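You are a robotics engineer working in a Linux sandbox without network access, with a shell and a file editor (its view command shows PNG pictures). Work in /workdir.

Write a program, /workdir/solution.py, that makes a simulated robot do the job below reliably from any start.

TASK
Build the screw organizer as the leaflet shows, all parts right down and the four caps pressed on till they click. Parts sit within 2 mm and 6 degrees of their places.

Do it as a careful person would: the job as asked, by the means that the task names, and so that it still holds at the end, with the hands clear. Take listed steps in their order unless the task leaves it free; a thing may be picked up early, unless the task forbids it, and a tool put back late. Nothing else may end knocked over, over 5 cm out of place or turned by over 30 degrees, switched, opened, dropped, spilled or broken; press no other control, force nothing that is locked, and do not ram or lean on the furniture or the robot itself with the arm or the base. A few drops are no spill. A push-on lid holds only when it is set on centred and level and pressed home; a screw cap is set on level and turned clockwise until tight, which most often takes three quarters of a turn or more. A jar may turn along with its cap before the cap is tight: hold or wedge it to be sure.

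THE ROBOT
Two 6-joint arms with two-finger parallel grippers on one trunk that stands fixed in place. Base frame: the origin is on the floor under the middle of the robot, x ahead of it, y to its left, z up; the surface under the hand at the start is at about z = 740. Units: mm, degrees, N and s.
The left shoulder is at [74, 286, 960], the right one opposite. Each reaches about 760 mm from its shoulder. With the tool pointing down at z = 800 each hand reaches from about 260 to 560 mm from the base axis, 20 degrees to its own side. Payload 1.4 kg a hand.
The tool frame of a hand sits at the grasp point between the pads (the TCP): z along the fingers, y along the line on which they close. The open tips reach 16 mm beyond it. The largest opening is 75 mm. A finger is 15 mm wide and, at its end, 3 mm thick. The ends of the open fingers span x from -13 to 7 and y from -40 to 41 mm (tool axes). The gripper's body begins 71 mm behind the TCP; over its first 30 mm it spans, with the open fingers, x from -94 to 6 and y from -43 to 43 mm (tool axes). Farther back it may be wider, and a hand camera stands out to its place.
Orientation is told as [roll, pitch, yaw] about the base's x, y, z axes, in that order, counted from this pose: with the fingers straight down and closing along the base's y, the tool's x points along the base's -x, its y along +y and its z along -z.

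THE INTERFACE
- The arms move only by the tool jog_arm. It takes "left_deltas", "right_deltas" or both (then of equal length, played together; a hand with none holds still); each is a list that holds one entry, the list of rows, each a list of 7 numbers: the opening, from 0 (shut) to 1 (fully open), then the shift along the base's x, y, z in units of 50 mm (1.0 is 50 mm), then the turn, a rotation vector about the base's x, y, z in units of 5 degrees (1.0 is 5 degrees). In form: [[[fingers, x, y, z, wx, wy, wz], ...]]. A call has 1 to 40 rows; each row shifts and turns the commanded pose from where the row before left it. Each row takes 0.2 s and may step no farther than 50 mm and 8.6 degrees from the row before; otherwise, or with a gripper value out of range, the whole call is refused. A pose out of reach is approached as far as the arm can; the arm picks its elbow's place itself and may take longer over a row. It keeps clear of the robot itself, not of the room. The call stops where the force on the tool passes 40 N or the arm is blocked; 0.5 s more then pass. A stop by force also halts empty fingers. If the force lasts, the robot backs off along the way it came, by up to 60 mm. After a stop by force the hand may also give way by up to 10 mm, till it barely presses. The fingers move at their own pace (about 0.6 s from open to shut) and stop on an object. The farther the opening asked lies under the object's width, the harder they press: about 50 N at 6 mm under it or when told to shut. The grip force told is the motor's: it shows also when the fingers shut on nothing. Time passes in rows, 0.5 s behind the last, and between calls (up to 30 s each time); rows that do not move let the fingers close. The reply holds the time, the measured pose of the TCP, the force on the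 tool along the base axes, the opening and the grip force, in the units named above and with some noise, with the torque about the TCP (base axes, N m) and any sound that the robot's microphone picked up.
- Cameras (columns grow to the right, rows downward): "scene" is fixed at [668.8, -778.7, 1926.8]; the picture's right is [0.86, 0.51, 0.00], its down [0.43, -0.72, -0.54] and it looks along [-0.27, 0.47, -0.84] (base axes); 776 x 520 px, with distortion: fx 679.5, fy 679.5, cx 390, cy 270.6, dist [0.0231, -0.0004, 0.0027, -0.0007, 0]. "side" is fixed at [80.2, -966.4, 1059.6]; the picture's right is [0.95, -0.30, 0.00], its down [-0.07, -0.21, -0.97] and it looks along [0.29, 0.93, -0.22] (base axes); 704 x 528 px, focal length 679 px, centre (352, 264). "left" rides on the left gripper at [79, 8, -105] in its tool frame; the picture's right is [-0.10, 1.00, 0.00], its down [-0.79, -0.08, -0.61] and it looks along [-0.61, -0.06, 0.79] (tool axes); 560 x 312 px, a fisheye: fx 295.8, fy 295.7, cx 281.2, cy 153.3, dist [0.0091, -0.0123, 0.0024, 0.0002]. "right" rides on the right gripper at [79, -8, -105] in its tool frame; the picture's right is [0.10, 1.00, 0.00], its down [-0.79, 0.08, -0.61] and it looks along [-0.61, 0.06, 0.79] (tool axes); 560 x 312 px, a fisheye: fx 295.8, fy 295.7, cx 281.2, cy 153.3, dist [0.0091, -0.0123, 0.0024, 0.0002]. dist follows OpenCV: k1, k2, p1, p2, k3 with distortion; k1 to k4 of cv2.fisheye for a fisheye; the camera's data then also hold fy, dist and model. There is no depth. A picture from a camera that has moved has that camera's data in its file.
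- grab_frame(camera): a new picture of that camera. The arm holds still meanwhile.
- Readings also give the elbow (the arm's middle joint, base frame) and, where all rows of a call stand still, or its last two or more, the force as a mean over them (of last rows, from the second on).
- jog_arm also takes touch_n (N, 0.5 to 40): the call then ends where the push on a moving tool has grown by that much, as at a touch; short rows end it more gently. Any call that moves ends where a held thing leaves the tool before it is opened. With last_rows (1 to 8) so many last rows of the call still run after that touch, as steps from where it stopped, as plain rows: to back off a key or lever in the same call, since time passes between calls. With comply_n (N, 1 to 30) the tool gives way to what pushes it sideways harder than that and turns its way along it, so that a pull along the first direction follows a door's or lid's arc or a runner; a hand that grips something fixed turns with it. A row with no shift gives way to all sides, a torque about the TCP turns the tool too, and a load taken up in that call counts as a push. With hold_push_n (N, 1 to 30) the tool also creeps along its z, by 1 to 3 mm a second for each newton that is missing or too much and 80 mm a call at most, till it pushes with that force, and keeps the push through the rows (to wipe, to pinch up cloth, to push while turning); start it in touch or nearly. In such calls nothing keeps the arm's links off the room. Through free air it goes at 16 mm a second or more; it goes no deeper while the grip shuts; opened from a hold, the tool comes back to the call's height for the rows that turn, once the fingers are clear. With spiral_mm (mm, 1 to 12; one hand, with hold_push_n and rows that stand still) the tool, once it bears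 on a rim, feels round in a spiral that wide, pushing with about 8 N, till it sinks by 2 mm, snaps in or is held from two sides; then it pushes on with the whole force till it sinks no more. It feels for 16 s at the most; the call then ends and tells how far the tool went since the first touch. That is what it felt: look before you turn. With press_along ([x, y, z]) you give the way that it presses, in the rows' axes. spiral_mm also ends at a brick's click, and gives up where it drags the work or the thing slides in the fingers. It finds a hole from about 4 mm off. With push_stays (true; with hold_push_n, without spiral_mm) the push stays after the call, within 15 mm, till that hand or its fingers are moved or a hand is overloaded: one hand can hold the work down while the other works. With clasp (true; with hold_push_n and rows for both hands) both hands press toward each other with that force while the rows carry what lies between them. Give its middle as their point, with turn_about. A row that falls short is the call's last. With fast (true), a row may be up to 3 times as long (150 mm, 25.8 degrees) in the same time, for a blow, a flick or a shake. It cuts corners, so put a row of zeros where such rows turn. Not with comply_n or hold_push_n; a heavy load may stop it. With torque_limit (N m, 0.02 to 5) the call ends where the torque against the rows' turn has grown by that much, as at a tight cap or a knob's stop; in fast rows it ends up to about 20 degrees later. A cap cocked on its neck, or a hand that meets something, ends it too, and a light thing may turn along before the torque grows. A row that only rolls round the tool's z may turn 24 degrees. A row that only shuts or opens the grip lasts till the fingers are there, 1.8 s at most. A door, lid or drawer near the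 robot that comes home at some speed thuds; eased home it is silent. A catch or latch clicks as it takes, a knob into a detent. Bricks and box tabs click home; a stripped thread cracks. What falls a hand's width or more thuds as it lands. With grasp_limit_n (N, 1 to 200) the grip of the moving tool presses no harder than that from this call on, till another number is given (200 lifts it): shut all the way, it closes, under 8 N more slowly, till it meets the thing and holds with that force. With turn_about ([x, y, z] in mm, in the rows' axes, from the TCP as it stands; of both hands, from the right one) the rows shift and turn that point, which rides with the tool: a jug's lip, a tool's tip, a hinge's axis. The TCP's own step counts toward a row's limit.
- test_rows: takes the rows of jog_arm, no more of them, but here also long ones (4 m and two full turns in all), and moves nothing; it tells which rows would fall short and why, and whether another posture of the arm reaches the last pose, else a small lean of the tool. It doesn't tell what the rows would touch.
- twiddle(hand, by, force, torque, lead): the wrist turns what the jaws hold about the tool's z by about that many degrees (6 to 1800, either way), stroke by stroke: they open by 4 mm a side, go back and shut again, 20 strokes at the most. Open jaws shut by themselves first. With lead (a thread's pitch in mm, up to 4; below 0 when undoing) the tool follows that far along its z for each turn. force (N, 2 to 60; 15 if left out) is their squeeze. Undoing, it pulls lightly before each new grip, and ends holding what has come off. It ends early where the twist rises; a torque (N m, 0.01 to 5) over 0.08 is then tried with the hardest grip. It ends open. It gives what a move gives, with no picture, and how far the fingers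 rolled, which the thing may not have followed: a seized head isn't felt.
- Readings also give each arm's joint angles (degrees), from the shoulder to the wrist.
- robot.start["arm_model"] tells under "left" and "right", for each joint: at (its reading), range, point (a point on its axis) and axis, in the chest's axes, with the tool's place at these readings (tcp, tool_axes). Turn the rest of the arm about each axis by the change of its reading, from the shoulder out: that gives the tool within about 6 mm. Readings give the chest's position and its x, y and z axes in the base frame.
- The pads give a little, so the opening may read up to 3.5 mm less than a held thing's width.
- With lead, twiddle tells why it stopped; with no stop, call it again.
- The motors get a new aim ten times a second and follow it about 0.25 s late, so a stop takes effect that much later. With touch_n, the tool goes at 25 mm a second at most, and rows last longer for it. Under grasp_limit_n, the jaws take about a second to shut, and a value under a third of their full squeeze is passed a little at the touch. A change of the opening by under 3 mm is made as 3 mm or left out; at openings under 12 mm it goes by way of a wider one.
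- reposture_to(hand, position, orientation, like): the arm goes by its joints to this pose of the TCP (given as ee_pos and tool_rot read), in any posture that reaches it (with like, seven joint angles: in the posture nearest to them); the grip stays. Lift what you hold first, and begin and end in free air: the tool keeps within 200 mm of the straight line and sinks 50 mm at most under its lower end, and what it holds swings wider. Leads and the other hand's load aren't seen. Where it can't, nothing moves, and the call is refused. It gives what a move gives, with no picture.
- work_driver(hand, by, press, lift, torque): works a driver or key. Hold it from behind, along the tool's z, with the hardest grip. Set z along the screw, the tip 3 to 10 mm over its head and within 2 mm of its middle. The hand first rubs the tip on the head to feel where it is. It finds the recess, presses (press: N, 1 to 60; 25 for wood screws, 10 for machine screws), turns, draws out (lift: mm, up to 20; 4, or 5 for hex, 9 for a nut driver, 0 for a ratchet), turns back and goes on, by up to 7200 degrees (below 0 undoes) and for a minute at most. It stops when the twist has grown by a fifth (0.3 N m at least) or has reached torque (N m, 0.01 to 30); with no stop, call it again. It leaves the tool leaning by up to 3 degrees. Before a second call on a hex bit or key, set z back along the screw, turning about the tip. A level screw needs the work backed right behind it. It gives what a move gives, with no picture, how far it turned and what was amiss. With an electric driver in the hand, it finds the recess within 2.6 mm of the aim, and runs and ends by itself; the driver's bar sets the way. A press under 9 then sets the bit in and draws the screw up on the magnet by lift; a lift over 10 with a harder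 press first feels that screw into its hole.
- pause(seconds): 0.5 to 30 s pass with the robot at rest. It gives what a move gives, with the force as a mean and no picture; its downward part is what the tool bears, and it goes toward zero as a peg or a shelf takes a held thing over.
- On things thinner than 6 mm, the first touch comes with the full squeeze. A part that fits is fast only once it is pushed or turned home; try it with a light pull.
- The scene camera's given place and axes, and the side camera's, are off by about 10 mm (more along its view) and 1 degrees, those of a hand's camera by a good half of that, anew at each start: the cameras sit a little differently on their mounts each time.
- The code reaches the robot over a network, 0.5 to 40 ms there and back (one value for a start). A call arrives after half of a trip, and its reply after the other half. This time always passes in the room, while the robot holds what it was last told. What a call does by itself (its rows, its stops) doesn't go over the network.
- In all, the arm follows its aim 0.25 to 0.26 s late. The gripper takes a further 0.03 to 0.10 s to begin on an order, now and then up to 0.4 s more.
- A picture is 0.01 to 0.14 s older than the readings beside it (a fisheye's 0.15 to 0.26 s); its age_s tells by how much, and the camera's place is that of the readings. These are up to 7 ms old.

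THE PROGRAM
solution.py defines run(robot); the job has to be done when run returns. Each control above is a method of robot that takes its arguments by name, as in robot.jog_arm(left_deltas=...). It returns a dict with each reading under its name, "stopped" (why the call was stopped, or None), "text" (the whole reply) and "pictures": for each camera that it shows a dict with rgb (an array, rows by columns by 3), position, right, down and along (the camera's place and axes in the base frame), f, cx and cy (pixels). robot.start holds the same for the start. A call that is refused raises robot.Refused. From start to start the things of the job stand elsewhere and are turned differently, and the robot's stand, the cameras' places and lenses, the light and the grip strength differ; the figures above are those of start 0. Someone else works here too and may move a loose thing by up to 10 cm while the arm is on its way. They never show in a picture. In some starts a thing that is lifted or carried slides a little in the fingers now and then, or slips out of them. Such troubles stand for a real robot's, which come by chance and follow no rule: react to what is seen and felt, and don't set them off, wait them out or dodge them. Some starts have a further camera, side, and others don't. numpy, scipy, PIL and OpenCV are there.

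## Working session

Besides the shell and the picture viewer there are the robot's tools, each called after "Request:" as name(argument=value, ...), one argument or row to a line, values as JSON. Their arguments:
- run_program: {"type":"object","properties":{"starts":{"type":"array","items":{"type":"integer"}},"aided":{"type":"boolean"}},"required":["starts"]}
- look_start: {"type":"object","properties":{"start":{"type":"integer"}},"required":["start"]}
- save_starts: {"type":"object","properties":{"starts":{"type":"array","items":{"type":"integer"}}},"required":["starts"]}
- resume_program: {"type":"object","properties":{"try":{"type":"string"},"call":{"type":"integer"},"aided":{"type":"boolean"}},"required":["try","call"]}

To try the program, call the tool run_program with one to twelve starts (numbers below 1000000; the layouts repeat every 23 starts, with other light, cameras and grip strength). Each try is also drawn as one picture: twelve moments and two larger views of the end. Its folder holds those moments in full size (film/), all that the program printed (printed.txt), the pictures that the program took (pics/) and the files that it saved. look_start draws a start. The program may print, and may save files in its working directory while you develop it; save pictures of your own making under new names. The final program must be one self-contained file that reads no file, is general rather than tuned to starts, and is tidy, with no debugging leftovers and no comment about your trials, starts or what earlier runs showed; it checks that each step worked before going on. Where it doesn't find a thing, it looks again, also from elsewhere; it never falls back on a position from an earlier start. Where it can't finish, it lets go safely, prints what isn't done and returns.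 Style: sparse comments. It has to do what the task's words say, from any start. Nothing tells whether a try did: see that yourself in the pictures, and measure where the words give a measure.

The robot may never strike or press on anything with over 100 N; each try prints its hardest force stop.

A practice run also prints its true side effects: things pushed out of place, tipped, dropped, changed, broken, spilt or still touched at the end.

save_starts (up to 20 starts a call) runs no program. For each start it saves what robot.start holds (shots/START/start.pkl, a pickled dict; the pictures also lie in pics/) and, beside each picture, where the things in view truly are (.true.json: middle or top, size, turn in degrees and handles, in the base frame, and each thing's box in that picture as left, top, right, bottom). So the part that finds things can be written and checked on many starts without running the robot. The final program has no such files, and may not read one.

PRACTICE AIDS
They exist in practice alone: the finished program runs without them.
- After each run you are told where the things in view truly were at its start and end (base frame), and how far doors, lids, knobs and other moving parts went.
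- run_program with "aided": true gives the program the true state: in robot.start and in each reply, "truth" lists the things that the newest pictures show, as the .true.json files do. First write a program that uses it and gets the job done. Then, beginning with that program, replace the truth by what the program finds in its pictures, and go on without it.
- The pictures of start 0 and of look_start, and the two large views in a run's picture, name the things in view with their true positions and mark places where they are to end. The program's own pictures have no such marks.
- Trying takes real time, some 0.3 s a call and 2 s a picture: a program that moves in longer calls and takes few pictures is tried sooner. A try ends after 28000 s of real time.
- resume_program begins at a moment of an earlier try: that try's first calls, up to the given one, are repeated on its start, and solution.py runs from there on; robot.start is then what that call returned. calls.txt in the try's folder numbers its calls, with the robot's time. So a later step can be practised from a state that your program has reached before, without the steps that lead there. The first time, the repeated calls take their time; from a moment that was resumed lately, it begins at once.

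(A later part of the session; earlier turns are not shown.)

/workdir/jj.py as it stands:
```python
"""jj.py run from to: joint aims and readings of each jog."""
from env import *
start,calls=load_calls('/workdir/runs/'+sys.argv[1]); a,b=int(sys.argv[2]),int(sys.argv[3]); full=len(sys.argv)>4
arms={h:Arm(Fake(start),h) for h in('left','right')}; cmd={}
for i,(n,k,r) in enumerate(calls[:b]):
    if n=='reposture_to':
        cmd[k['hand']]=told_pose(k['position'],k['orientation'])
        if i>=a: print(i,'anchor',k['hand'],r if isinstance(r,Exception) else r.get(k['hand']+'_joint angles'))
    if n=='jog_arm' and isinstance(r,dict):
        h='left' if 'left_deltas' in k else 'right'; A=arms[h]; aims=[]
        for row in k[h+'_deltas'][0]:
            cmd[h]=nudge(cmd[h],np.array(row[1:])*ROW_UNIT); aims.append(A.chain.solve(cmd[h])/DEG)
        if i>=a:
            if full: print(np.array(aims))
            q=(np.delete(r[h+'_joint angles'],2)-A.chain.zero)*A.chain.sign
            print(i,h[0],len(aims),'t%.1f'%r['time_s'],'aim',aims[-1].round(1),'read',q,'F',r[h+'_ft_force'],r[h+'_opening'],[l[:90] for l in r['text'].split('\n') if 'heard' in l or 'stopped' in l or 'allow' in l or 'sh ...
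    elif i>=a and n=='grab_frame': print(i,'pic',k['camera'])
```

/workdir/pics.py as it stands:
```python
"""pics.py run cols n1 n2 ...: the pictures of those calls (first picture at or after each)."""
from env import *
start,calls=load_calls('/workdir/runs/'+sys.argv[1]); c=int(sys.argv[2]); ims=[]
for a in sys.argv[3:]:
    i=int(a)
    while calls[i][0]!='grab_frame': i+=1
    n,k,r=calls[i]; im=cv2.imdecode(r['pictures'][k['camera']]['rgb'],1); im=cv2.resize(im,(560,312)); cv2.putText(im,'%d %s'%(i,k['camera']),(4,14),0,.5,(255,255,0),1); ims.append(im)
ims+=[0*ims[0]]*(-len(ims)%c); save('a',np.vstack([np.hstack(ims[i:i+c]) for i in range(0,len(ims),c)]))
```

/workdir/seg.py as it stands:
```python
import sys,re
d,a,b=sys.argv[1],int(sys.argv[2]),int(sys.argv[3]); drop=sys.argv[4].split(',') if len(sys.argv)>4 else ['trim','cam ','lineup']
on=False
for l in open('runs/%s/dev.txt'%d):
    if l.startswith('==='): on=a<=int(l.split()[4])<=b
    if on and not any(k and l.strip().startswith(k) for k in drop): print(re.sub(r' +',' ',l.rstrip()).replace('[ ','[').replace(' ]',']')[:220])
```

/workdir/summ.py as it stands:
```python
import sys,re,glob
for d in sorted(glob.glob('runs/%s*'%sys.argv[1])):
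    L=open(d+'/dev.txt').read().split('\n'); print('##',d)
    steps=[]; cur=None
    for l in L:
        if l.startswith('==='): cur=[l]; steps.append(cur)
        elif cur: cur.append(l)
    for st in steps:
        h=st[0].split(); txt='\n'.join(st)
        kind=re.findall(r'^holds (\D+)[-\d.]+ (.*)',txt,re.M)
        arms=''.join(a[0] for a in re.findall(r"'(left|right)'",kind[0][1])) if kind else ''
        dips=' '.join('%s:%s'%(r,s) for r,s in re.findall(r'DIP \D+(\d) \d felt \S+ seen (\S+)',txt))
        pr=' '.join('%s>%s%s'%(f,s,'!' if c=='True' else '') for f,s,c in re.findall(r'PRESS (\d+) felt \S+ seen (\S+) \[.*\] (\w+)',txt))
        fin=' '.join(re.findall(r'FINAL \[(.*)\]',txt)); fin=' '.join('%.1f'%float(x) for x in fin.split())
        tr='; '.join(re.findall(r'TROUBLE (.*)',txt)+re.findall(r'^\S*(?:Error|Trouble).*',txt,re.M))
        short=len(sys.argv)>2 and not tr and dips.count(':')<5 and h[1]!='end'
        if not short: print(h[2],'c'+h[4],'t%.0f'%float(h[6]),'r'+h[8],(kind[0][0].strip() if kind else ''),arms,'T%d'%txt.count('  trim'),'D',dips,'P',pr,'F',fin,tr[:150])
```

```bash
cd /workdir; python jj.py 021_start137 640 690 | cut -c1-200 | awk '{print}' | head -60; python pics.py 021_start137 2 668 669 690 691
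```

```text
640 r 2 t1016.5 aim [  1.7  64.   45.6  59.  -40.6  95.1] read [  1.6  64.2  45.9  59.4 -40.5  95.1] F [-4.7, 0.6, -1.5] 5.0 ["right joints allow a turn about the tool's z of: [20.0, -20.0]"]
641 r 2 t1017.4 aim [  1.6  64.   45.7  59.  -40.6  95.1] read [  1.6  64.2  45.9  59.4 -40.5  95.1] F [-2.1, 0.3, 0.0] 5.0 ["right joints allow a turn about the tool's z of: [20.0, -20.0]"]
642 r 2 t1018.3 aim [  1.6  64.   45.6  59.  -40.6  95. ] read [  1.7  64.2  45.9  59.4 -40.5  95.1] F [-3.7, 0.6, -0.7] 5.0 ["right joints allow a turn about the tool's z of: [20.0, -20.0]"]
643 pic right
644 pic left
645 r 2 t1019.6 aim [  1.7  63.8  45.7  59.1 -40.6  95.4] read [  1.7  64.2  46.   59.4 -40.5  95.4] F [-8.0, 0.6, -2.0] 5.0 ["right joints allow a turn about the tool's z of: [20.0, -20.0]"]
646 r 2 t1020.6 aim [  1.7  63.9  45.8  58.9 -40.6  95.4] read [  1.8  64.3  45.9  59.3 -40.5  95.4] F [-2.4, 1.1, -0.5] 5.0 ["right joints allow a turn about the tool's z of: [20.0, -20.0]"]
647 pic right
648 pic left
649 r 7 t1022.9 aim [  1.8  66.8  45.7  59.  -40.6  95.4] read [  1.8  64.4  46.1  59.1 -40.8  95.4] F [-9.9, 1.2, 2.8] 5.0 ["right joints allow a turn about the tool's z of: [20.0, -30.0]"]
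650 pic right
651 pic left
652 r 7 t1025.2 aim [  1.8  67.3  45.9  58.8 -40.9  95.4] read [  1.8  64.6  46.   59.  -40.9  95.4] F [-0.5, -1.0, 5.1] 5.0 ["right joints allow a turn about the tool's z of: [20.0, -20.0]"]
653 pic right
654 pic left
655 r 8 t1027.7 aim [  1.8  64.1  45.6  58.9 -41.   95.3] read [  1.8  64.4  45.9  59.2 -40.9  95.4] F [6.0, 0.2, 0.7] 5.0 ["right joints allow a turn about the tool's z of: [20.0, -30.0]"]
656 r 7 t1029.6 aim [  1.8  67.1  45.6  58.9 -41.   95.4] read [  1.8  64.6  46.1  59.  -40.9  95.4] F [-8.2, -0.2, 3.2] 5.0 ["right joints allow a turn about the tool's z of: [20.0, -20.0]"]
657 pic right
658 pic left
659 r 7 t1031.9 aim [  1.8  67.4  45.8  58.7 -41.   95.4] read [  1.8  64.6  46.1  59.  -40.9  95.4] F [-7.0, 1.4, 3.7] 5.0 ["right joints allow a turn about the tool's z of: [20.0, -20.0]"]
660 pic right
661 pic left
662 r 8 t1034.4 aim [  1.7  64.   45.8  58.7 -41.   95.4] read [  1.7  64.5  45.9  59.1 -40.9  95.4] F [5.3, -1.0, 0.5] 5.0 ["right joints allow a turn about the tool's z of: [20.0, -20.0]"]
663 r 7 t1036.3 aim [  1.7  67.1  45.6  58.8 -41.   95.4] read [  1.7  64.7  46.1  59.  -40.9  95.4] F [-8.2, -0.3, 3.8] 5.0 ["right joints allow a turn about the tool's z of: [20.0, -20.0]"]
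664 pic right
665 pic left
666 r 7 t1038.7 aim [  1.7  67.2  45.9  58.7 -41.   95.4] read [  1.7  64.9  45.7  59.2 -40.9  95.4] F [-9.0, 1.0, 3.5] 5.0 ["right joints allow a turn about the tool's z of: [20.0, -20.0]"]
667 pic right
668 pic left
669 r 8 t1041.2 aim [  1.7  64.2  45.5  58.9 -41.   95.4] read [  1.7  64.7  45.6  59.4 -41.   95.4] F [-5.8, 0.8, -0.9] 5.0 ["right joints allow a turn about the tool's z of: [20.0, -20.0]"]
670 l 22 t1047.8 aim [-43.9  41.9  85.9   6.2 -18.8  92.3] read [-44.4  42.9  85.8   6.2 -20.   91.5] F [0.6, -1.5, -0.4] 0.0 ["left joints allow a turn about the tool's z of: [20.0, -210.0]"]
671 pic right
672 pic left
673 r 6 t1050.0 aim [  1.7  64.5  45.2  59.4 -41.7  94.1] read [  1.7  64.8  45.4  59.8 -41.   94.8] F [0.4, 0.1, -0.4] 5.0 ["right joints allow a turn about the tool's z of: [20.0, -20.0]"]
674 r 2 t1050.9 aim [  1.7  64.5  45.1  59.5 -41.7  94. ] read [  1.7  64.8  45.3  59.9 -41.   94.3] F [8.6, -1.5, 0.9] 5.0 ["right joints allow a turn about the tool's z of: [20.0, -20.0]"]
675 r 2 t1051.9 aim [  1.7  64.1  45.2  59.6 -41.2  93.8] read [  1.7  64.8  45.3  60.1 -41.   93.9] F [10.9, 0.2, 0.8] 5.0 ["right joints allow a turn about the tool's z of: [20.0, -20.0]"]
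676 r 2 t1052.8 aim [  1.7  64.1  45.   59.6 -41.2  93.8] read [  1.7  64.7  45.5  60.  -41.   93.9] F [-1.2, 0.4, -2.2] 5.0 ["right joints allow a turn about the tool's z of: [20.0, -20.0]"]
677 r 2 t1053.8 aim [  1.7  64.   45.1  59.5 -41.2  93.7] read [  1.7  64.7  45.5  60.  -41.   93.9] F [-6.6, -0.4, -1.9] 5.0 ["right joints allow a turn about the tool's z of: [20.0, -20.0]"]
678 pic right
679 pic left
680 r 6 t1055.9 aim [  1.7  65.7  42.8  61.4 -42.3  94.4] read [  1.8  65.9  43.2  61.7 -41.2  94.5] F [-9.5, 1.0, -0.9] 5.0 ["right joints allow a turn about the tool's z of: [20.0, -20.0]"]
681 r 2 t1056.8 aim [  1.8  65.2  42.8  61.7 -41.5  94.5] read [  1.7  65.9  42.9  61.9 -41.2  94.5] F [5.5, -0.8, -1.3] 5.0 ["right joints allow a turn about the tool's z of: [20.0, -20.0]"]
682 r 2 t1057.7 aim [  1.6  65.6  42.7  61.4 -42.2  94.4] read [  1.6  65.9  43.   61.9 -41.2  94.5] F [1.0, 0.5, -1.7] 5.0 ["right joints allow a turn about the tool's z of: [20.0, -20.0]"]
683 pic right
684 pic left
685 r 2 t1059.0 aim [  1.6  65.2  42.7  61.8 -41.6  94. ] read [  1.7  65.8  43.1  61.9 -41.2  94.3] F [-0.7, -0.4, -1.2] 5.0 ["right joints allow a turn about the tool's z of: [20.0, -20.0]"]
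686 r 2 t1060.0 aim [  1.7  65.1  42.7  61.8 -41.6  94. ] read [  1.8  65.5  43.2  61.9 -41.2  94.3] F [5.2, 0.4, -1.2] 5.0 ["right joints allow a turn about the tool's z of: [20.0, -20.0]"]
687 r 2 t1060.9 aim [  1.7  65.2  42.9  61.4 -41.6  93.5] read [  1.8  65.5  43.   62.2 -41.2  93.8] F [-9.1, 0.8, -1.7] 5.0 ["right joints allow a turn about the tool's z of: [20.0, -20.0]"]
688 r 2 t1061.9 aim [  1.8  65.2  42.7  61.5 -41.6  93.6] read [  1.8  65.5  42.9  62.2 -41.2  93.9] F [-2.9, -0.3, -0.7] 5.0 ["right joints allow a turn about the tool's z of: [20.0, -20.0]"]
689 r 2 t1062.8 aim [  1.7  65.2  42.5  61.6 -41.6  93.7] read [  1.8  65.5  42.9  62.2 -41.2  93.9] F [1.6, -0.6, -0.6] 5.0 ["right joints allow a turn about the tool's z of: [20.0, -20.0]"]
```

View /workdir/v/a.png

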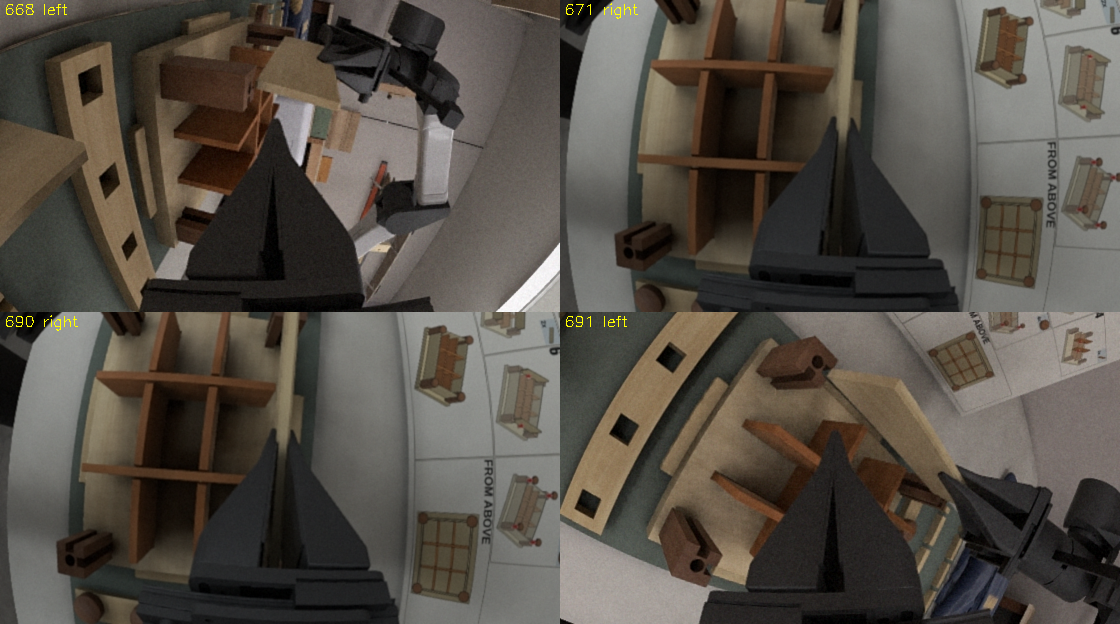

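```bash
cd /workdir; python summ.py 019 short | cut -c1-200 | grep -v "no grasp" | head -90
```

```text
## runs/019_start102
5 c279 t362 r1489 long divider r T4 D  P  F  the right hand has met something
5 c295 t392 r1551 long divider r T7 D  P  F  the right hand has met something
5 c314 t426 r1612 long divider r T0 D  P  F  the right hand has met something
5 c324 t449 r1665 long divider r T0 D  P  F  the right hand has met something
8 c554 t718 r2463 long wall lr T0 D  P  F  the long wall has shifted
8 c559 t744 r2524 long wall lr T194 D 0:7.5 1:-0.6 1:0.0 1:0.6 1:1.4 1:-1.0 1:0.2 1:-4.1 1:-3.4 1:-3.7 1:-3.4 1:-3.9 1:-0.7 P  F  the long wall does not go in
6 c903 t1080 r3923 long wall r T106 D 0:3.4 1:-1.3 1:-1.0 1:-1.3 1:-1.0 1:8.3 P  F  the long wall jams between the posts
6 c1101 t1286 r4803   T0 D  P  F  
## runs/019_start104
4 c325 t438 r1702 long divider r T24 D 0:0.2 0:3.9 P 4>-0.2 F  the long divider is not in its place
4 c404 t539 r1960 long divider r T0 D  P  F  the right hand has met something
4 c415 t561 r2014 long divider r T0 D  P  F  the right hand has met something
4 c426 t586 r2076 long divider r T0 D  P  F  the right hand has met something
4 c442 t631 r2162 long divider r T0 D  P  F  the right hand has met something
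4 c454 t667 r2234 long divider r T0 D  P  F  the right hand has met something
4 c460 t697 r2273   T0 D  P  F  
## runs/019_start107
1 c149 t256 r1094 corner post rlr T4 D  P  F  the right hand has met something
3 c284 t494 r1796 corner post rlr T4 D  P  F  no way to a place where the hands can meet
8 c658 t955 r3187 long wall l T30 D  P  F  the long wall has slid in the hand
9 c807 t1114 r3665 long wall l T0 D  P  F  the left hand has met something
12 c1108 t1468 r4806   T0 D  P  F  
## runs/019_start109
3 c228 t394 r1602 corner post lr T0 D  P  F  the left arm was stopped: out of reach
3 c240 t427 r1672 corner post lr T0 D  P  F  the left arm was stopped: out of reach
3 c251 t464 r1752 corner post lr T0 D  P  F  the left arm was stopped: out of reach
3 c262 t504 r1834 corner post lr T0 D  P  F  the left arm was stopped: out of reach
3 c275 t550 r1913 corner post lr T0 D  P  F  the left arm was stopped: out of reach
3 c286 t586 r1970 corner post lr T0 D  P  F  the left arm was stopped: out of reach
3 c297 t625 r2043 corner post lr T0 D  P  F  the left arm was stopped: out of reach
3 c308 t665 r2122 corner post lr T0 D  P  F  the left arm was stopped: out of reach
3 c320 t705 r2199 corner post lr T0 D  P  F  the left arm was stopped: out of reach
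3 c333 t756 r2294 corner post lr T0 D  P  F  the left arm was stopped: out of reach
3 c340 t788 r2344   T0 D  P  F  
## runs/019_start111
2 c152 t290 r1231 corner post lr T0 D  P  F  the corner post is not where it was
3 c192 t383 r1518 corner post lr T4 D  P  F  the left hand has met something
9 c710 t984 r3461 long wall l T0 D  P  F  the left arm was held up
12 c1023 t1358 r4810   T0 D  P  F  
## runs/019_start112
0 c26 t47 r302 cap rlr T3 D  P  F  no way to a place where the hands can meet
5 c376 t506 r1858 long divider r T4 D  P  F  a part does not come off its place
5 c401 t550 r1958 long divider r T1 D  P  F  a part does not come off its place
5 c423 t591 r2060 long divider r T0 D  P  F  the long divider has shifted
5 c428 t604 r2089 long divider r T0 D  P  F  the long divider has slid in the hand
8 c650 t837 r2819 long wall lr T4 D  P  F  the right arm was held up
8 c679 t916 r3000 long wall - r T0 D  P  F  the right arm was held up
8 c683 t921 r3030 long wall - r T0 D  P  F  the right arm was held up
8 c687 t926 r3060 long wall - r T0 D  P  F  the right arm was held up
8 c691 t932 r3090 long wall - r T0 D  P  F  the right arm was held up
8 c695 t937 r3115 long wall - r T0 D  P  F  the right arm was held up
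8 c699 t942 r3140 long wall - r T0 D  P  F  the long wall has slid in the hand
9 c761 t1027 r3419   T0 D  P  F  
## runs/019_start114
3 c199 t376 r1651 corner post lr T0 D  P  F  the corner post is not where it was
3 c208 t399 r1708 corner post lr T8 D  P  F  the left hand has met something
3 c229 t447 r1800 corner post lr T1 D  P  F  the left hand has met something
3 c246 t499 r1898 corner post lr T0 D  P  F  the corner post is not where it was
3 c257 t538 r1972 corner post lr T4 D  P  F  the left hand has met something
3 c272 t576 r2033 corner post lr T0 D  P  F  the left hand has met something
3 c283 t612 r2096 corner post lr T2 D  P  F  the left hand has met something
4 c374 t766 r2499 long divider r T64 D 0:-1.4 0:-1.3 P  F  the long divider has slid in the hand
4 c485 t868 r2770 long divider - r T48 D 0:-0.5 0:-0.4 0:0.1 0:0.2 0:2.2 P 4>-0.6 F -0.0 -0.0 -0.1 -0.1 0.1 -0.0 
5 c587 t949 r3063 long divider r T0 D  P  F  the long divider has shifted
5 c610 t989 r3178   T0 D  P  F  
## runs/019_start92
16 c1047 t1294 r4432   T0 D  P  F  
## runs/019_start93
5 c329 t401 r1642 long divider r T0 D  P  F  the right hand has met something; the right arm was stopped: stopped in row 21 (right hand): the arm was blocked; the commanded pose is now the measur
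5 c370 t452 r1747   T0 D  P  F  
## runs/019_start94
5 c342 t439 r1880 long divider r T16 D  P  F  the long divider has slid in the hand
5 c382 t489 r2018 long divider - r T24 D 0:2.2 0:2.4 P  F  the long divider has slid in the hand
5 c436 t535 r2181 long divider - r T166 D 0:0.2 0:0.3 0:0.7 0:0.7 0:0.2 0:0.3 0:0.3 0:0.4 0:0.9 0:0.8 0:0.9 0:0.9 P  F  the long divider does not go in
5 c732 t890 r3686 long divider r T65 D 0:0.9 0:0.8 0:0.7 0:0.8 0:0.9 0:0.8 0:0.3 0:4.3 P 4>-0.7 F  the long divider is not in its place
5 c953 t1258 r4728   T0 D  P  F  
## runs/019_start98
16 c1093 t1428 r4801   T0 D  P  F  
## runs/019_start99
1 c184 t296 r1107 corner post lrl T1 D  P  F  the corner post is not where it was
3 c292 t534 r1819 corner post lrlr T0 D  P  F  no way to a place where the hands can meet
8 c671 t1000 r3239 long wall lr T41 D 0:2.6 P  F  the long wall has slid in the hand
8 c764 t1146 r3642 long wall r T36 D 0:-2.6 0:6.2 P  F  the long wall has slid in the hand
8 c833 t1220 r3944 long wall r T57 D 0:10.0 1:2.5 P  F  the long wall jams between the posts
6 c942 t1325 r4296 long wall r T46 D 0:0.9 0:6.9 1:-0.5 1:-1.1 1:2.5 P  F  the long wall jams between the posts
6 c1089 t1472 r4800   T0 D  P  F  
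```

```bash
cd /workdir; python seg.py 021_start119 819 890 "travel,line ,trim,TEXT,cam" | cut -c1-200 | head -70;  python seg.py 021_start117 620 770 "travel,line ,trim,TEXT,cam,lineup" | cut -c1-200 | head -70
```

```text
=== step 15 call 819 t 1168.8 real 4208 cpu 219
kit [-0.2 0.13 -0. -0. -0. 0.01] q 0.77 n 589
costs cap [[4.3]] [[0, 0]]
holds cap 4.2 [('right', [-9.0, 0.0, 11.0], [0.61, 0.0, -0.79])]
 sight [0.03 -0.95 0.05 -0.51 0.1 0.49] q 0.79 n 63
 sight [-0.29 -0.16 0.48 0.4 -0.33 1.01] q 0.66 n 64
 closed 27.9 30.0 [0.66 0. 0.56 0. -0.04 0.]
 regrip [0.33 -0.26 -1.89 0.19 0.11 2.] q 0.62 n 39 grip [0.99 -0.26 -1.33 0.2 0.07 2.]
holds cap -2.9 [('right', [-7.0, -0.0, 11.0], [0.61, 0.0, -0.79])]
 watcher [0.32 0.37 0.41] 25 own 0.83
 regrip [-0.8 0.38 1.68 -0.46 0.88 -1.74] q 0.61 n 126 grip [0.2 0.11 0.35 -0.24 0.96 0.26]
 bundle [0.6 0.75] [-0.02 0.06 0.35 -0.14 1.02 0.3] [-0.27 0.17 0.12 -0.39 -0.19 0.22]
 lineup [-11.68 -1.07 8.54 -0.63 -0.33 1.3]
 bundle [0.41 0.71] [0.19 -0.51 -0.07 -0.53 1.53 0.16] [-0.33 0.06 0.08 -0.45 -0.22 0.06]
 regrip [0.42 -0.45 -0.47 -0.15 0.81 0.05] q 0.42 n 113 grip [0.64 -0.35 -0.12 -0.3 1.83 0.35]
 bundle [0.41 0.71] [0.23 -0.5 -0.15 -0.5 1.64 0.12] [-0.32 0.05 0.08 -0.41 -0.22 0.08]
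TROUBLE the cap is not seen in the hand
kit [-0.26 -0.08 -0. 0. -0. 0.] q 0.75 n 744
=== step 14 call 841 t 1211.1 real 4293 cpu 225
kit [-0.29 -0.08 -0. 0. -0. 0.01] q 0.75 n 744
 LOCATE home [-0.06 -0.09 -0.15 0.12 -0.19 -0.96] q 0.82 n 121 s 63 free [0.17 -0.2 -0.27 0.19 -0.15 -0.86] q 0.82 n 120 s 63
 RIVAL (np.float64(0.3129513248114474), np.float64(0.1539170508626343)) -6.519402654852051 121.0
holds cap 4.6 [('right', [-0.0, -8.0, 11.0], [0.0, 0.63, -0.77])]
 watcher [0.34 0.38 0.45] 26 own 0.94
 regrip [-0.32 0.23 0.55 0.04 -1.57 0.16] q 0.64 n 77 grip [0.32 -0.12 0.42 -0.26 0.26 0.51]
 bundle [0.65 0.69] [0.28 -0.15 0.36 0.03 0.19 0.84] [-0.33 -0.13 0.12 -0.03 -0.1 0.1]
 lineup [-7.63 -4.51 9.46 -0.23 -1.01 -0.14]
 bundle [0.43 0.79] [-0.16 -0.45 0.82 -0.28 0.53 0.59] [-0.32 -0.09 -0.14 -0.14 0.12 0.45]
 regrip [-0.37 -0.17 0.48 -0.18 0.57 -0.48] q 0.42 n 83 grip [-0.04 -0.33 0.84 -0.15 0.76 0.36]
 bundle [0.43 0.79] [-0.21 -0.46 0.81 -0.29 0.72 0.63] [-0.32 -0.09 -0.13 -0.14 0.12 0.45]
TROUBLE the cap is not seen in the hand
kit [-0.21 -0.2 -0. 0. -0. -0.02] q 0.75 n 782
=== step 14 call 857 t 1241.8 real 4363 cpu 230
kit [-0.18 -0.2 -0. 0. -0. -0.03] q 0.75 n 782
 LOCATE home [-0.15 -0.35 -0.12 -0.25 -0.11 0.42] q 0.82 n 123 s 58 free [0.15 -0.79 -0.38 -0.37 0.04 0.12] q 0.82 n 110 s 53
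 RIVAL (np.float64(0.2368320257095246), np.float64(0.7853612360532228)) -11.976402551837715 123.0
holds cap 12.5 [('right', [-9.0, 0.0, 12.0], [0.62, -0.0, -0.79])]
 watcher [0.31 0.37 0.42] 26 own 0.85
 regrip [0.63 0.11 -0.25 -0.11 -0.07 -0.07] q 0.75 n 121 grip [0.59 -0.22 0.59 -0.25 0.7 0.29]
 bundle [0.75 0.69] [0.45 -0.23 0.58 -0.22 0.56 0.44] [-0.17 -0.23 0.13 0.06 -0.23 0.51]
 lineup [-5.62 -16.31 7.79 -0.35 0.28 -0.06]
 bundle [0.67 0.7] [0.68 -0.24 0.16 0.34 0.3 0.57] [-0.27 -0.12 0.11 -0.02 -0.24 -0.15]
 lineup [0.46 -0.23 0.92 0.58 -0.19 -0.26]
 bundle [0.64 0.61] [0.5 -0.26 0.01 0.3 -0.09 0.31] [-0.3 -0.09 -0.03 -0.21 -0.2 -0.09]
 DIP cap 0 0 felt 2.9 seen 2.2 [-0.17 -0.37 -2.22] [0. 0.]
 BEAR 6 [-0.57 -1.6 -1.63] [1.13 0.59 8.37] False
 BEAR 13 [-1.86 -3.59 -4.01] [-0.95 -1.47 15.07] False
TROUBLE the right arm was stopped: stopped in row 5 (right hand): the arm was blocked; the commanded pose is now the measured one
kit [-0.27 -0.11 -0. 0. -0. 0.] q 0.75 n 734
=== step 15 call 880 t 1275.6 real 4463 cpu 234
kit [-0.28 -0.1 -0. 0. -0. 0.01] q 0.75 n 733
holds cap 12.6 [('right', [-0.0, -8.0, 11.0], [0.0, 0.61, -0.79])]
 watcher [0.32 0.37 0.49] 24 own 0.9
 regrip [-0.73 0.03 0.48 0.2 11.53 -0.96] q 0.32 n 73 grip [-0.26 -0.31 0.5 0.53 11.43 -0.68]
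 bundle [0.29 0.14] [0.37 -0.26 0.63 0.08 1.2 -0.28] [0.77 0.26 -0.03 -0.28 1.05 -0.27]
 regrip [-0.8 -0.05 0.55 0.14 11.31 -0.65] q 0.33 n 74 grip [-0.32 -0.38 0.56 0.47 11.21 -0.37]
 bundle [0.3 0.13] [0.39 -0.26 0.67 0.08 1.17 -0.25] [1.01 0.1 -0.08 -0.15 1.28 -1.94]
TROUBLE the cap is not seen in the hand
kit [-0.08 -0.26 -0. 0. -0. -0.03] q 0.74 n 743
=== step 14 call 887 t 1288.0 real 4528 cpu 239
kit [-0.07 -0.26 -0. 0. -0. -0.03] q 0.74 n 743
TROUBLE the right arm was stopped: stopped in row 6 (right hand): the held thing left the tool; the commanded pose is now the measured one
kit [-0.08 -0.07 -0. 0. -0. 0.01] q 0.75 n 719
sweep left [10.25 33.1 103.39 34.14 54.32 -93.35] err [-0.09 0.09 0.25 -0.42 -0.6 -0.22] q 0.67 n 640 True
sweep left [19.08 32.66 83.04 57.7 39.08 -26.41] err [-0.02 -0.93 2.06 -1.97 -0.29 -0.67] q 0.75 n 529 True
sweep left [-3.75 19.59 108.81 63.54 16.54 -23.63] err [-0.28 -0.67 1.34 -1.44 -0.26 -0.67] q 0.73 n 759 True
TROUBLE the left arm was held up
kit [-0.05 -0.04 -0. 0. -0. 0.] q 0.75 n 802
sweep left [-20.92 38.29 78.68 81.89 10.51 -23.12] err [-0.22 -0.51 1.62 -1.61 -0.1 -0.51] q 0.78 n 961 True
sweep left [-17.26 46.86 61.89 67.77 -25.26 -0.8] err [-0.04 -1.42 3.38 -2.89 0.04 0.24] q 0.73 n 666 True
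=== step 12 call 620 t 834.2 real 3292 cpu 176
kit [0.09 -0.03 -0. 0. 0. -0.08] q 0.72 n 742
costs cap [[1.5, 2.2, 4.4, 2.5], [3.6, 3.9, 10.7, 4.0], [1.3, 2.2, 2.2, 2.0], [2.2, 3.3, 9.9, 3.7]] [[0, 1], [2, 2], [1, 3], [3, 0]]
holds cap 2.2 [('right', [-2.0, 0.0, 14.0], [0.13, 0.0, -0.99])]
 sight [-0.14 -0.12 -0.75 0.77 0.28 2.65] q 0.80 n 82
 sight [0.05 -0.09 -0.31 0.2 0.35 1.39] q 0.80 n 90
 closed 27.8 30.0 [0.8 0. -0.11 0. 0.06 0.]
 regrip [-1.11 -0.21 0.16 0.36 0.7 -0.13] q 0.83 n 72 grip [-0.31 -0.21 0.06 0.36 0.76 -0.13]
holds cap -3.8 [('right', [-1.0, -0.0, 14.0], [0.12, 0.0, -0.99])]
 watcher [0.5 0.55 0.61 0.75] 36 own 0.91
 regrip [0.66 0.02 -1.52 -0.15 0.86 0.07] q 0.61 n 62 grip [0.35 -0.19 -1.47 0.21 1.62 -0.07]
 bundle [0.61 0.65] [-0.04 -0.06 -1.49 0.36 1.63 0.] [0.15 0.22 -0.17 -0.01 0.05 -0.22]
 bundle [0.47 0.66] [0.38 0.29 -1.29 0.2 1.2 0.06] [-0.09 0.33 -0.15 -0.12 -0.34 -0.97]
 bundle [0.38 0.65] [0.44 -0.11 -1.33 0.27 0.91 0.41] [-0.07 0.34 -0.1 -0.2 -0.34 -0.88]
 regrip [0.06 -0.34 -0.01 -0.03 -0.4 0.01] q 0.44 n 52 grip [0.73 -0.1 -1.31 0.18 0.8 0.07]
 bundle [0.38 0.65] [0.67 -0.03 -1.33 0.35 0.34 0.43] [-0.06 0.33 -0.09 -0.19 -0.35 -0.92]
TROUBLE the cap is not seen in the hand
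kit [0.07 -0.02 -0. 0. 0. -0.09] q 0.67 n 885
=== step 11 call 644 t 877.2 real 3417 cpu 188
kit [0.08 -0.01 -0. 0. 0. -0.1] q 0.67 n 885
 LOCATE home [0.17 0.17 -0.21 -0.28 0.16 0.35] q 0.73 n 107 s 71 free [0.07 -0.19 -0.5 0.02 0.03 0.45] q 0.72 n 101 s 68
 RIVAL (np.float64(0.43349161025274935), np.float64(0.2730959582215871)) -2.3683255127699994 107.0
holds cap 4.4 [('right', [-2.0, 2.0, 13.0], [0.08, -0.08, -0.99])]
 watcher [0.51 0.57 0.9] 28 own 0.91
 regrip [-0.41 -0.15 -0.6 0.29 -1.66 0.08] q 0.57 n 72 grip [0.32 -0.25 -1.91 0.47 -0.87 0.15]
 bundle [0.58 0.65] [0.52 -0.05 -1.93 0.68 -0.81 0.17] [0.09 0.19 -0.23 -0.03 -0.04 -0.37]
 bundle [0.57 0.59] [0.81 0.34 -1.98 0.45 -0.76 -0.09] [0.05 0.23 -0.12 0.09 -0.19 -0.63]
 bundle [0.52 0.64] [0.71 0.52 -1.97 0.54 -0.43 -0.05] [0. 0.3 -0.1 -0.19 -0.36 -0.56]
 bundle [0.43 0.6] [0.72 0.58 -2. 0.09 -0.04 0.3] [-0.37 0.49 -0.04 -0.49 -0.71 -0.58]
 regrip [0.06 0.1 0.05 -0.53 0.46 0.18] q 0.40 n 63 grip [0.67 0.49 -1.92 0.02 0.03 0.13]
 bundle [0.43 0.61] [0.67 0.58 -1.98 0.17 0.07 0.29] [-0.38 0.5 -0.05 -0.49 -0.74 -0.53]
TROUBLE the cap is not seen in the hand
kit [0.07 -0.03 -0. 0. 0. -0.1] q 0.67 n 908
=== step 11 call 666 t 921.1 real 3555 cpu 195
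kit [0.08 -0.05 -0. 0. 0. -0.1] q 0.67 n 908
 LOCATE home [-0.01 0.44 0.06 0.2 -0.37 -0.57] q 0.81 n 106 s 80 free [0.18 0.49 0.09 0.28 -0.87 -0.74] q 0.81 n 106 s 80
 RIVAL (np.float64(0.06476340225553619), np.float64(0.20622574497899587)) -3.6700232399556967 106.5
holds cap 12.6 [('right', [-2.0, 2.0, 12.0], [0.09, -0.09, -0.99])]
 watcher [0.51 0.55 0.62 0.9] 35 own 0.91
 regrip [-0.01 -0.59 0.43 0.23 -0.42 -0.04] q 0.69 n 68 grip [0.66 -0.1 -1.49 0.25 -0.39 0.09]
 bundle [0.69 0.68] [0.72 0.05 -1.49 0.49 -0.39 0.16] [0. 0.27 0. -0.19 -0.16 -0.34]
 bundle [0.53 0.67] [1.04 0.05 -1.15 0.52 -0.82 0.26] [0.05 0.22 -0.06 -0.02 -0.31 -0.64]
 bundle [0.47 0.64] [0.87 -0.36 -1.84 -0. 0.2 0.34] [-0.08 0.21 -0.02 -0.16 -0.35 -0.88]
 DIP cap 0 0 felt 1.0 seen -0.5 [1.26 0.85 0.5] [0. 0.]
 bundle [0.49 0.64] [0.56 -0.12 -1.78 -0.01 1.06 0.02] [-0.01 0.13 -0.05 -0.01 -0.37 -1.06]
 DIP cap 0 0 felt 0.4 seen 0.1 [1.04 0.68 -0.09] [0. 0.]
 bundle [0.48 0.65] [0.6 -0.01 -1.8 0.18 0.58 -0.02] [0.03 0.1 -0.09 0.01 -0.02 -0.69]
 bundle [0.53 0.63] [0.8 0.16 -1.73 0.41 0.29 0.98] [0.08 0.03 -0.1 0.2 0.11 -0.74]
 bundle [0.5 0.64] [0.45 0.1 -1.19 0.53 0.46 0.2] [-0.37 0.11 -0.04 0.04 -0.7 -0.85]
 DIP cap 0 1 felt 3.9 seen 4.6 [-0.04 -0.53 -4.61] [0.04 0.15]
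 BEAR 6 [-0.94 0.1 -0.94] [-1.93 -0.33 7.17] False
 BEAR 13 [-2.66 -0.5 -3.99] [1.79 1.61 16.33] True
 FINAL [0]
=== step 13 call 703 t 977.9 real 3735 cpu 200
kit [0.18 -0.25 -0. 0. 0. -0.09] q 0.71 n 616
costs cap [[3.6, 10.8, 4.1], [1.3, 2.1, 2.0], [2.2, 9.9, 3.7]] [[1, 1], [0, 2], [2, 0]]
holds cap 2.1 [('left', [4.0, 0.0, 14.0], [-0.26, 0.0, -0.97])]
 sight [0.32 -0.22 -0.51 0.27 -0.17 0.03] q 0.82 n 86
 sight [-0.25 -0.34 -0.24 0.15 0.19 -0.78] q 0.82 n 89
 closed 27.8 30.0 [-0.58 0. 1.66 0. -0.36 0.]
 regrip [0.54 0.49 0.54 -0.94 -0.27 0.3] q 0.77 n 73 grip [-0.04 0.49 2.19 -0.94 -0.63 0.31]
holds cap -4.4 [('left', [4.0, -0.0, 16.0], [-0.25, 0.0, -0.97])]
 watcher [0.38 0.47 0.51 0.54] 37 own 0.85
 regrip [0.57 0.15 -0.67 -0.17 0.27 -0.02] q 0.72 n 75 grip [0.53 0.64 1.53 -1.11 -0.36 0.29]
 bundle [0.73 0.82] [0.67 0.22 1.43 -1.64 -0.23 0.32] [0.11 -0.08 -0.1 -0.13 -0.13 0.55]
 bundle [0.65 0.82] [1.12 0.22 1.14 -1.29 -0.58 0.11] [0.18 -0.13 -0.16 -0.14 -0.31 0.44]
 bundle [0.71 0.83] [1.05 0.1 1.43 -1.58 -0.79 0.27] [-0.29 -0.09 0.1 -0.28 -0.98 0.69]
 DIP cap 0 0 felt 5.7 seen 5.9 [-0.73 0.18 -5.93] [0. 0.]
 BEAR 6 [-0.34 0.14 -1.32] [2.27 -0.94 8.92] False
 BEAR 13 [-0.44 0.47 -3.92] [3.83 -0.83 17.31] True
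```

```bash
cd /workdir; grep -n "inspect\|found\|costs\|holds\|TROUBLE" runs/021_start132/dev.txt | cut -c1-250 | head -24; cat rp.py st.py; python seg.py 021_start118 454 600 "travel,line ,trim,TEXT,cam" | cut -c1-200 | head -70
```

```text
43:costs corner post [[9.7, 9.8, 9.6, 9.9], [100.0, 100.0, 100.0, 100.1], [1.0, 1.4, 0.9, 0.8], [1.5, 7.9, 0.9, 1.0]] [[1, 1], [3, 2], [0, 0], [2, 3]]
44:TROUBLE no grasp takes the corner post to its place
48:costs corner post [[9.7, 9.8, 9.5, 9.9], [100.0, 100.0, 100.2, 100.1], [1.0, 1.4, 0.7, 0.6], [1.5, 8.1, 1.0, 1.0]] [[3, 2], [0, 0], [2, 3], [1, 1]]
49:holds corner post 0.9 [('left', [0.0, -4.0, 26.0], [0.0, 0.5, -0.87])]
61:holds corner post -4.6 [('left', [-0.0, -3.0, 26.0], [0.0, 0.5, -0.87])]
121:costs corner post [[10.0, 10.0, 10.1], [100.0, 100.0, 100.1], [1.0, 1.3, 0.7]] [[0, 0], [2, 2], [1, 1]]
122:holds corner post 10.0 [('left', [12.0, 0.0, -19.0], [-1.0, 0.0, -0.0]), ('right', [0.0, -1.0, 15.0], [0.0, 0.13, -0.99])]
137:holds corner post 7.9 [('left', [13.0, -0.0, -18.0], [-1.0, 0.0, 0.02]), ('right', [0.0, 0.0, 20.0], [0.0, 0.13, -0.99])]
139:TROUBLE no way to a place where the hands can meet
143:holds corner post 7.9 [('left', [13.0, -0.0, -18.0], [-1.0, 0.0, 0.02]), ('right', [0.0, 0.0, 20.0], [0.0, 0.13, -0.99])]
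158:holds corner post -4.8 [('right', [-0.0, 1.0, 19.0], [0.0, 0.11, -0.99])]
222:costs corner post [[100.0, 100.1], [1.5, 0.9]] [[1, 1], [0, 0]]
223:holds corner post 0.9 [('left', [0.0, 0.0, 20.0], [0.0, 0.13, -0.99])]
235:holds corner post -4.6 [('left', [-0.0, -1.0, 21.0], [0.0, 0.12, -0.99])]
276:costs corner post [[100.0]] [[0, 0]]
277:TROUBLE no grasp takes the corner post to its place
281:costs corner post [[100.1]] [[0, 0]]
282:TROUBLE no grasp takes the corner post to its place
286:costs corner post [[100.1]] [[0, 0]]
287:TROUBLE no grasp takes the corner post to its place
291:costs corner post [[100.1]] [[0, 0]]
292:TROUBLE no grasp takes the corner post to its place
296:costs corner post [[100.1]] [[0, 0]]
297:TROUBLE no grasp takes the corner post to its place
"""Replay helper: G, rob = prepare('014_start59'); hook things; go()."""
import os,sys,pickle; os.environ['OMP_NUM_THREADS']='1'; os.environ['OPENBLAS_NUM_THREADS']='1'
import numpy as np, cv2
sys.path.insert(0,'/workdir'); from tools import load_calls
np.set_printoptions(precision=2,suppress=True,linewidth=190)
class Done(BaseException): pass
class Replay:
    Refused=RuntimeError
    def __init__(s,folder,last):
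        s.start,s.calls=load_calls(folder); s.n=0; s.last=min(last,len(s.calls))
    def __getattr__(s,name):
        def call(**kw):
            if s.n>=s.last: raise Done
            n,k,r=s.calls[s.n]; s.n+=1
            assert n==name,(n,name,s.n)
            if isinstance(r,Exception): raise r
            r=dict(r)
            if r.get('pictures'): r['pictures']={k:{**p,'rgb':cv2.imdecode(p['rgb'],1)} for k,p in r['pictures'].items()}
            return r
        return call
def prepare(name,last=10**9):
    folder='/workdir/runs/'+name; src=open('/workdir/runs/sol%s.py'%name[:3]).read()
    d='/tmp/rp%d_%s'%(os.getpid(),name); os.makedirs(d,exist_ok=True); os.chdir(d)
    G={'__name__':'sol'}; exec(compile(src,'sol','exec'),G); rob=Replay(folder,last)
    G['Logged'].dump=lambda s:None; G['Logged'].keep=lambda *a:None; G['save_state']=lambda *a:None
    def go():
        try: G['run'](rob)
        except Done: pass
    return G,rob,go
from env import *
def state(name,n):
    st=pickle.load(open('/workdir/runs/%s/state%d.pkl'%(name,n),'rb')); b=Builder(Fake(st['start']))
    G=dict(globals()); exec(open('/workdir/dev/full.py').read(),G); G['load_state'](b,st); return b
=== step 8 call 454 t 671.9 real 2454 cpu 180
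kit [-0.16 -0.05 -0. -0. 0. 0.] q 0.77 n 991
costs long wall [[0.9, 5.0], [1.0, 4.4]] [[1, 1], [0, 0]]
holds long wall 4.4 [('left', [16.0, 0.0, -25.0], [-0.61, 0.0, 0.79])]
 sight [-0.09 -0.13 -0.34 0.19 -0.54 -0.1] q 0.77 n 103
 sight [0.12 -0.12 -0.25 0.23 -0.07 0.16] q 0.81 n 119
 closed 4.9 6.0 [-0.79 0. -1.32 0. -0.43 0.]
 regrip [0.09 0.09 -0.22 0.33 0.71 -0.1] q 0.79 n 82 grip [-0.7 0.09 -1.55 0.33 0.28 -0.1]
holds long wall -2.6 [('left', [15.0, -0.0, -24.0], [-0.61, 0.0, 0.79])]
 watcher [0.94 1.02 1.06 1.2] 40 own 1.93
 regrip [1.53 0.11 1.72 -0.54 0.35 0.05] q 0.82 n 208 grip [0.84 0.2 0.18 -0.21 0.63 -0.05]
 bundle [0.82 0.74 0.75] [0.52 0.1 0.2 -0.23 0.67 -0.05] [0.16 -0.17 -0.28 -0.15 0.08 0.97] [0.12 0.01 -0.01 -0.12 0.06 -0.17]
 lineup [2.96 8.95 8.14 31.57 7.94 10.28 0.95 0.21 0.31]
 bundle [0.82 0.7 0.7] [0.2 0.1 0.09 -0.25 0.64 -0.07] [0.18 -0.18 -0.3 -0.06 0.02 0.5] [0.08 0.12 0.01 -0.13 0.1 -0.25]
 lineup [0.22 2.21 0.58 7.09 -2.29 -2.24 0.02 -0.23 0.09]
 bundle [0.82 0.66 0.73] [0.28 0.07 0.32 -0.23 0.73 -0.05] [0.18 -0.08 -0.28 -0.12 0.07 1.05] [0.29 0.02 0.01 -0.07 0.42 -0.63]
 lineup [1.33 2.92 3.86 11.58 -4.14 -2.67 0.6 -0.18 0.11]
 bundle [0.82 0.64 0.73] [0.07 0.12 0.12 -0.22 0.73 -0.05] [0.1 -0.17 -0.23 -0.07 0.09 0.7] [0.26 -0.16 -0.02 0.07 0.34 -0.46]
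 lineup [2.33 5.04 6.68 15.58 -4.09 -1.73 0.96 -0.14 -0.03]
 bundle [0.82 0.7 0.72] [0.35 0.06 0.25 -0.22 0.7 -0.06] [0.11 -0.14 -0.24 -0.14 0.05 1.] [0.2 -0.06 -0. 0.06 0.34 -0.12]
 lineup [1.11 4.48 3.2 7.26 -2.91 -1.71 0.49 -0.3 -0.28]
 bundle [0.82 0.67 0.75] [0.07 0.19 0.25 -0.22 0.67 -0.15] [0.04 -0.18 -0.32 -0.03 0.09 0.4] [0.18 0.04 0. -0.04 0.51 -0.62]
 lineup [2.47 4.19 6.89 16.32 -4.13 -2.16 0.8 -0.34 0.16]
 bundle [0.81 0.67 0.74] [0.22 0.25 -0.1 -0.25 0.96 -0.02] [0.06 -0.26 -0.15 0. 0.15 0.55] [0.03 -0.03 0.01 0.05 -0.04 0.02]
 bundle [0.83 0.61 0.76] [0.55 -0.07 0.07 -0.28 0.87 -0.02] [0.14 -0.21 -0.21 -0.02 0.04 0.62] [-0.83 0.25 -0.01 -0.44 -1.02 -0.71]
 DIP long wall 0 0 felt 8.5 seen 10.1 [2.69 1.15 -10.06] [0. 0.]
 watcher [0.66 0.83 0.87 0.93] 40 own 1.6
 regrip [0.06 0.27 -1.43 0.13 -0.26 -0.16] q 0.79 n 148 grip [1.05 0.35 -1.41 -0.15 0.61 -0.18]
 bundle [0.8 0.7 0.54] [0.9 0.36 -1.58 -0.12 0.67 -0.18] [0.17 -0.03 -0.2 0.1 -0.07 -0.03] [-0.16 -0.19 -0.03 0.3 -0.32 -1.18]
 lineup [0.68 8.78 0.38 2.38 -1.92 -1.22 0.28 0.1 -0.21]
 bundle [0.79 0.73 0.57] [0.74 0.68 -1.34 -0.18 0.67 -0.16] [0.14 -0.07 -0.24 0.06 -0.19 -0.18] [0.13 0.16 0.16 -0.16 0.09 -0.83]
 lineup [1.36 -0.38 0.45 1.91 -2.64 -3.18 -0.22 -1.18 0.39]
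 bundle [0.82 0.72 0.61] [0.81 0.67 -1.55 -0.2 0.61 -0.15] [0.07 -0.1 -0.2 0.08 -0.22 0.34] [0.05 0.17 0.09 -0.21 -0.02 -0.56]
 lineup [2.75 4.99 1.08 1.99 -0.78 -0.87 -0.04 -0.72 0.05]
 bundle [0.81 0.7 0.64] [0.56 0.73 -1.56 -0.23 0.58 -0.19] [0.11 -0.15 -0.15 0.01 -0.28 0.4] [0.08 0.27 0.14 -0.32 0.21 -1.19]
 lineup [3.29 -0.95 1.38 2.46 -1.94 -1.55 0.16 -0.54 0.36]
 bundle [0.79 0.76 0.65] [0.69 0.38 -1.23 -0.21 0.63 -0.15] [-0.04 -0.06 -0.13 0.01 -0.28 -0.05] [0.3 0.01 0.04 -0. 0.35 -1.43]
 lineup [2.5 2.6 1.02 1.27 -1.69 -1.56 0.05 -0.8 0.07]
 bundle [0.77 0.76 0.63] [0.86 0.28 -0.69 -0.25 0.99 0.07] [-0.1 0.12 -0.16 -0.09 -0.62 -1.4] [0.44 0.17 0.07 -0.25 0.38 -1.86]
 lineup [2.28 -1.69 1.15 0.49 -3.35 -1.82 0.62 -0.51 0.05]
 bundle [0.79 0.74 0.56] [0.81 0.63 -1.54 -0.19 0.37 -0.15] [0.09 -0.22 -0.17 0.12 -0.18 -0.31] [-0.56 0. 0.02 0.03 -0.74 -0.45]
TROUBLE the long wall is held up
kit [-0.14 -0.01 -0. -0. -0. 0.] q 0.78 n 773
=== step 6 call 545 t 782.6 real 3000 cpu 200
kit [-0.16 -0. -0. -0. 0. -0.] q 0.78 n 773
 LOCATE home [-0.18 -0.01 -0.22 0.27 -0.25 0.53] q 0.84 n 119 s 129 free [0.09 0.52 -0.64 0.07 -0.09 0.55] q 0.85 n 108 s 125
 RIVAL (np.float64(0.5520297515689379), np.float64(0.2672707493008446)) -10.10515897862851 119.0
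 LOCATE home [-0.03 -0.02 -0.18 -0.15 -0.04 -0.19] q 0.80 n 89 s 114 free [0.49 -0.23 -0.38 -0.14 -0.23 -0.14] q 0.79 n 89 s 112
 RIVAL (np.float64(0.5587603615511421), np.float64(0.7389598124848329)) -9.663705668574067 89.0
holds long wall 5.4 [('left', [14.0, 0.0, 25.0], [-0.61, -0.0, -0.79])]
 watcher [0.92 1.02 1.09 1.16] 40 own 1.93
 regrip [-0.9 -0.46 1.49 -0.1 -0.13 0.12] q 0.79 n 211 grip [0.1 0.25 -0.07 -0.29 0.24 -0.03]
 bundle [0.8 0.8 0.71] [-0.06 0.12 -0.06 -0.31 0.28 -0.02] [0. -0.26 -0.21 -0.06 0.14 0.91] [0.12 -0.34 -0.04 0.28 0.07 0.51]
 lineup [-0.55 16.81 -1.13 38.05 8.37 9.14 0.32 0.31 -0.27]
 bundle [0.74 0.79 0.72] [0.07 0.32 -0.56 -0.28 0.4 -0.07] [-0. -0.38 -0.28 -0.05 0.09 0.9] [0.14 -0.49 -0.06 0.36 0.05 0.61]
 lineup [1.87 2.97 5.46 10.95 -4.72 -2.6 0.87 -0.47 0.04]
 bundle [0.75 0.8 0.72] [0.03 0.33 -0.79 -0.38 0.3 0.1] [0. -0.45 -0.29 -0.04 0.2 0.71] [0.09 -0.5 -0.06 0.37 -0.12 0.4]
 lineup [2.22 2.59 6. 4.98 -1.28 -0.03 0.51 -1.22 -0.1]
 bundle [0.77 0.81 0.68] [-0.04 0.24 -0.46 -0.32 0.68 -0.02] [-0. -0.48 -0.28 0.03 0.1 0.56] [0.26 -0.37 -0.03 0.3 0.09 0.67]
 lineup [1.44 2.25 4.36 11.92 -4.1 -2.01 0.86 -0.18 0.17]
 bundle [0.77 0.78 0.7] [0.08 0.32 -0.69 -0.36 0.85 0.02] [-0.01 -0.48 -0.2 0.07 0.18 0.46] [0.16 -0.37 -0.03 0.31 -0.07 0.83]
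 lineup [1.1 2.88 3.01 9.24 -1.66 -0.93 0.3 -0.79 0.1]
 bundle [0.76 0.74 0.75] [-0.29 0.27 -0.77 -0.31 1.25 0.04] [-0.09 -0.29 -0.22 0.23 0.12 1.15] [0.29 -0.52 -0.05 0.4 0.09 0.99]
 lineup [1.38 6.31 4.16 17.78 -3.16 -1.21 0.8 -0.33 -0.03]
 bundle [0.75 0.8 0.72] [-0.05 0.14 -0.36 -0.32 1.35 0.04] [-0.09 -0.36 -0.2 0.1 0.17 0.63] [0.38 -0.49 -0.06 0.39 0.4 0.75]
TROUBLE the long wall is held up
kit [-0.23 -0.09 -0. -0. -0. 0.01] q 0.78 n 821
=== step 6 call 589 t 852.7 real 3235 cpu 210
kit [-0.26 -0.06 -0. -0. -0. 0.02] q 0.77 n 821
 LOCATE home [-0.01 0.05 -0.16 0.01 -0.21 0.53] q 0.82 n 98 s 134 free [0.32 0.4 -0.53 -0.23 0.09 0.71] q 0.83 n 95 s 133
```

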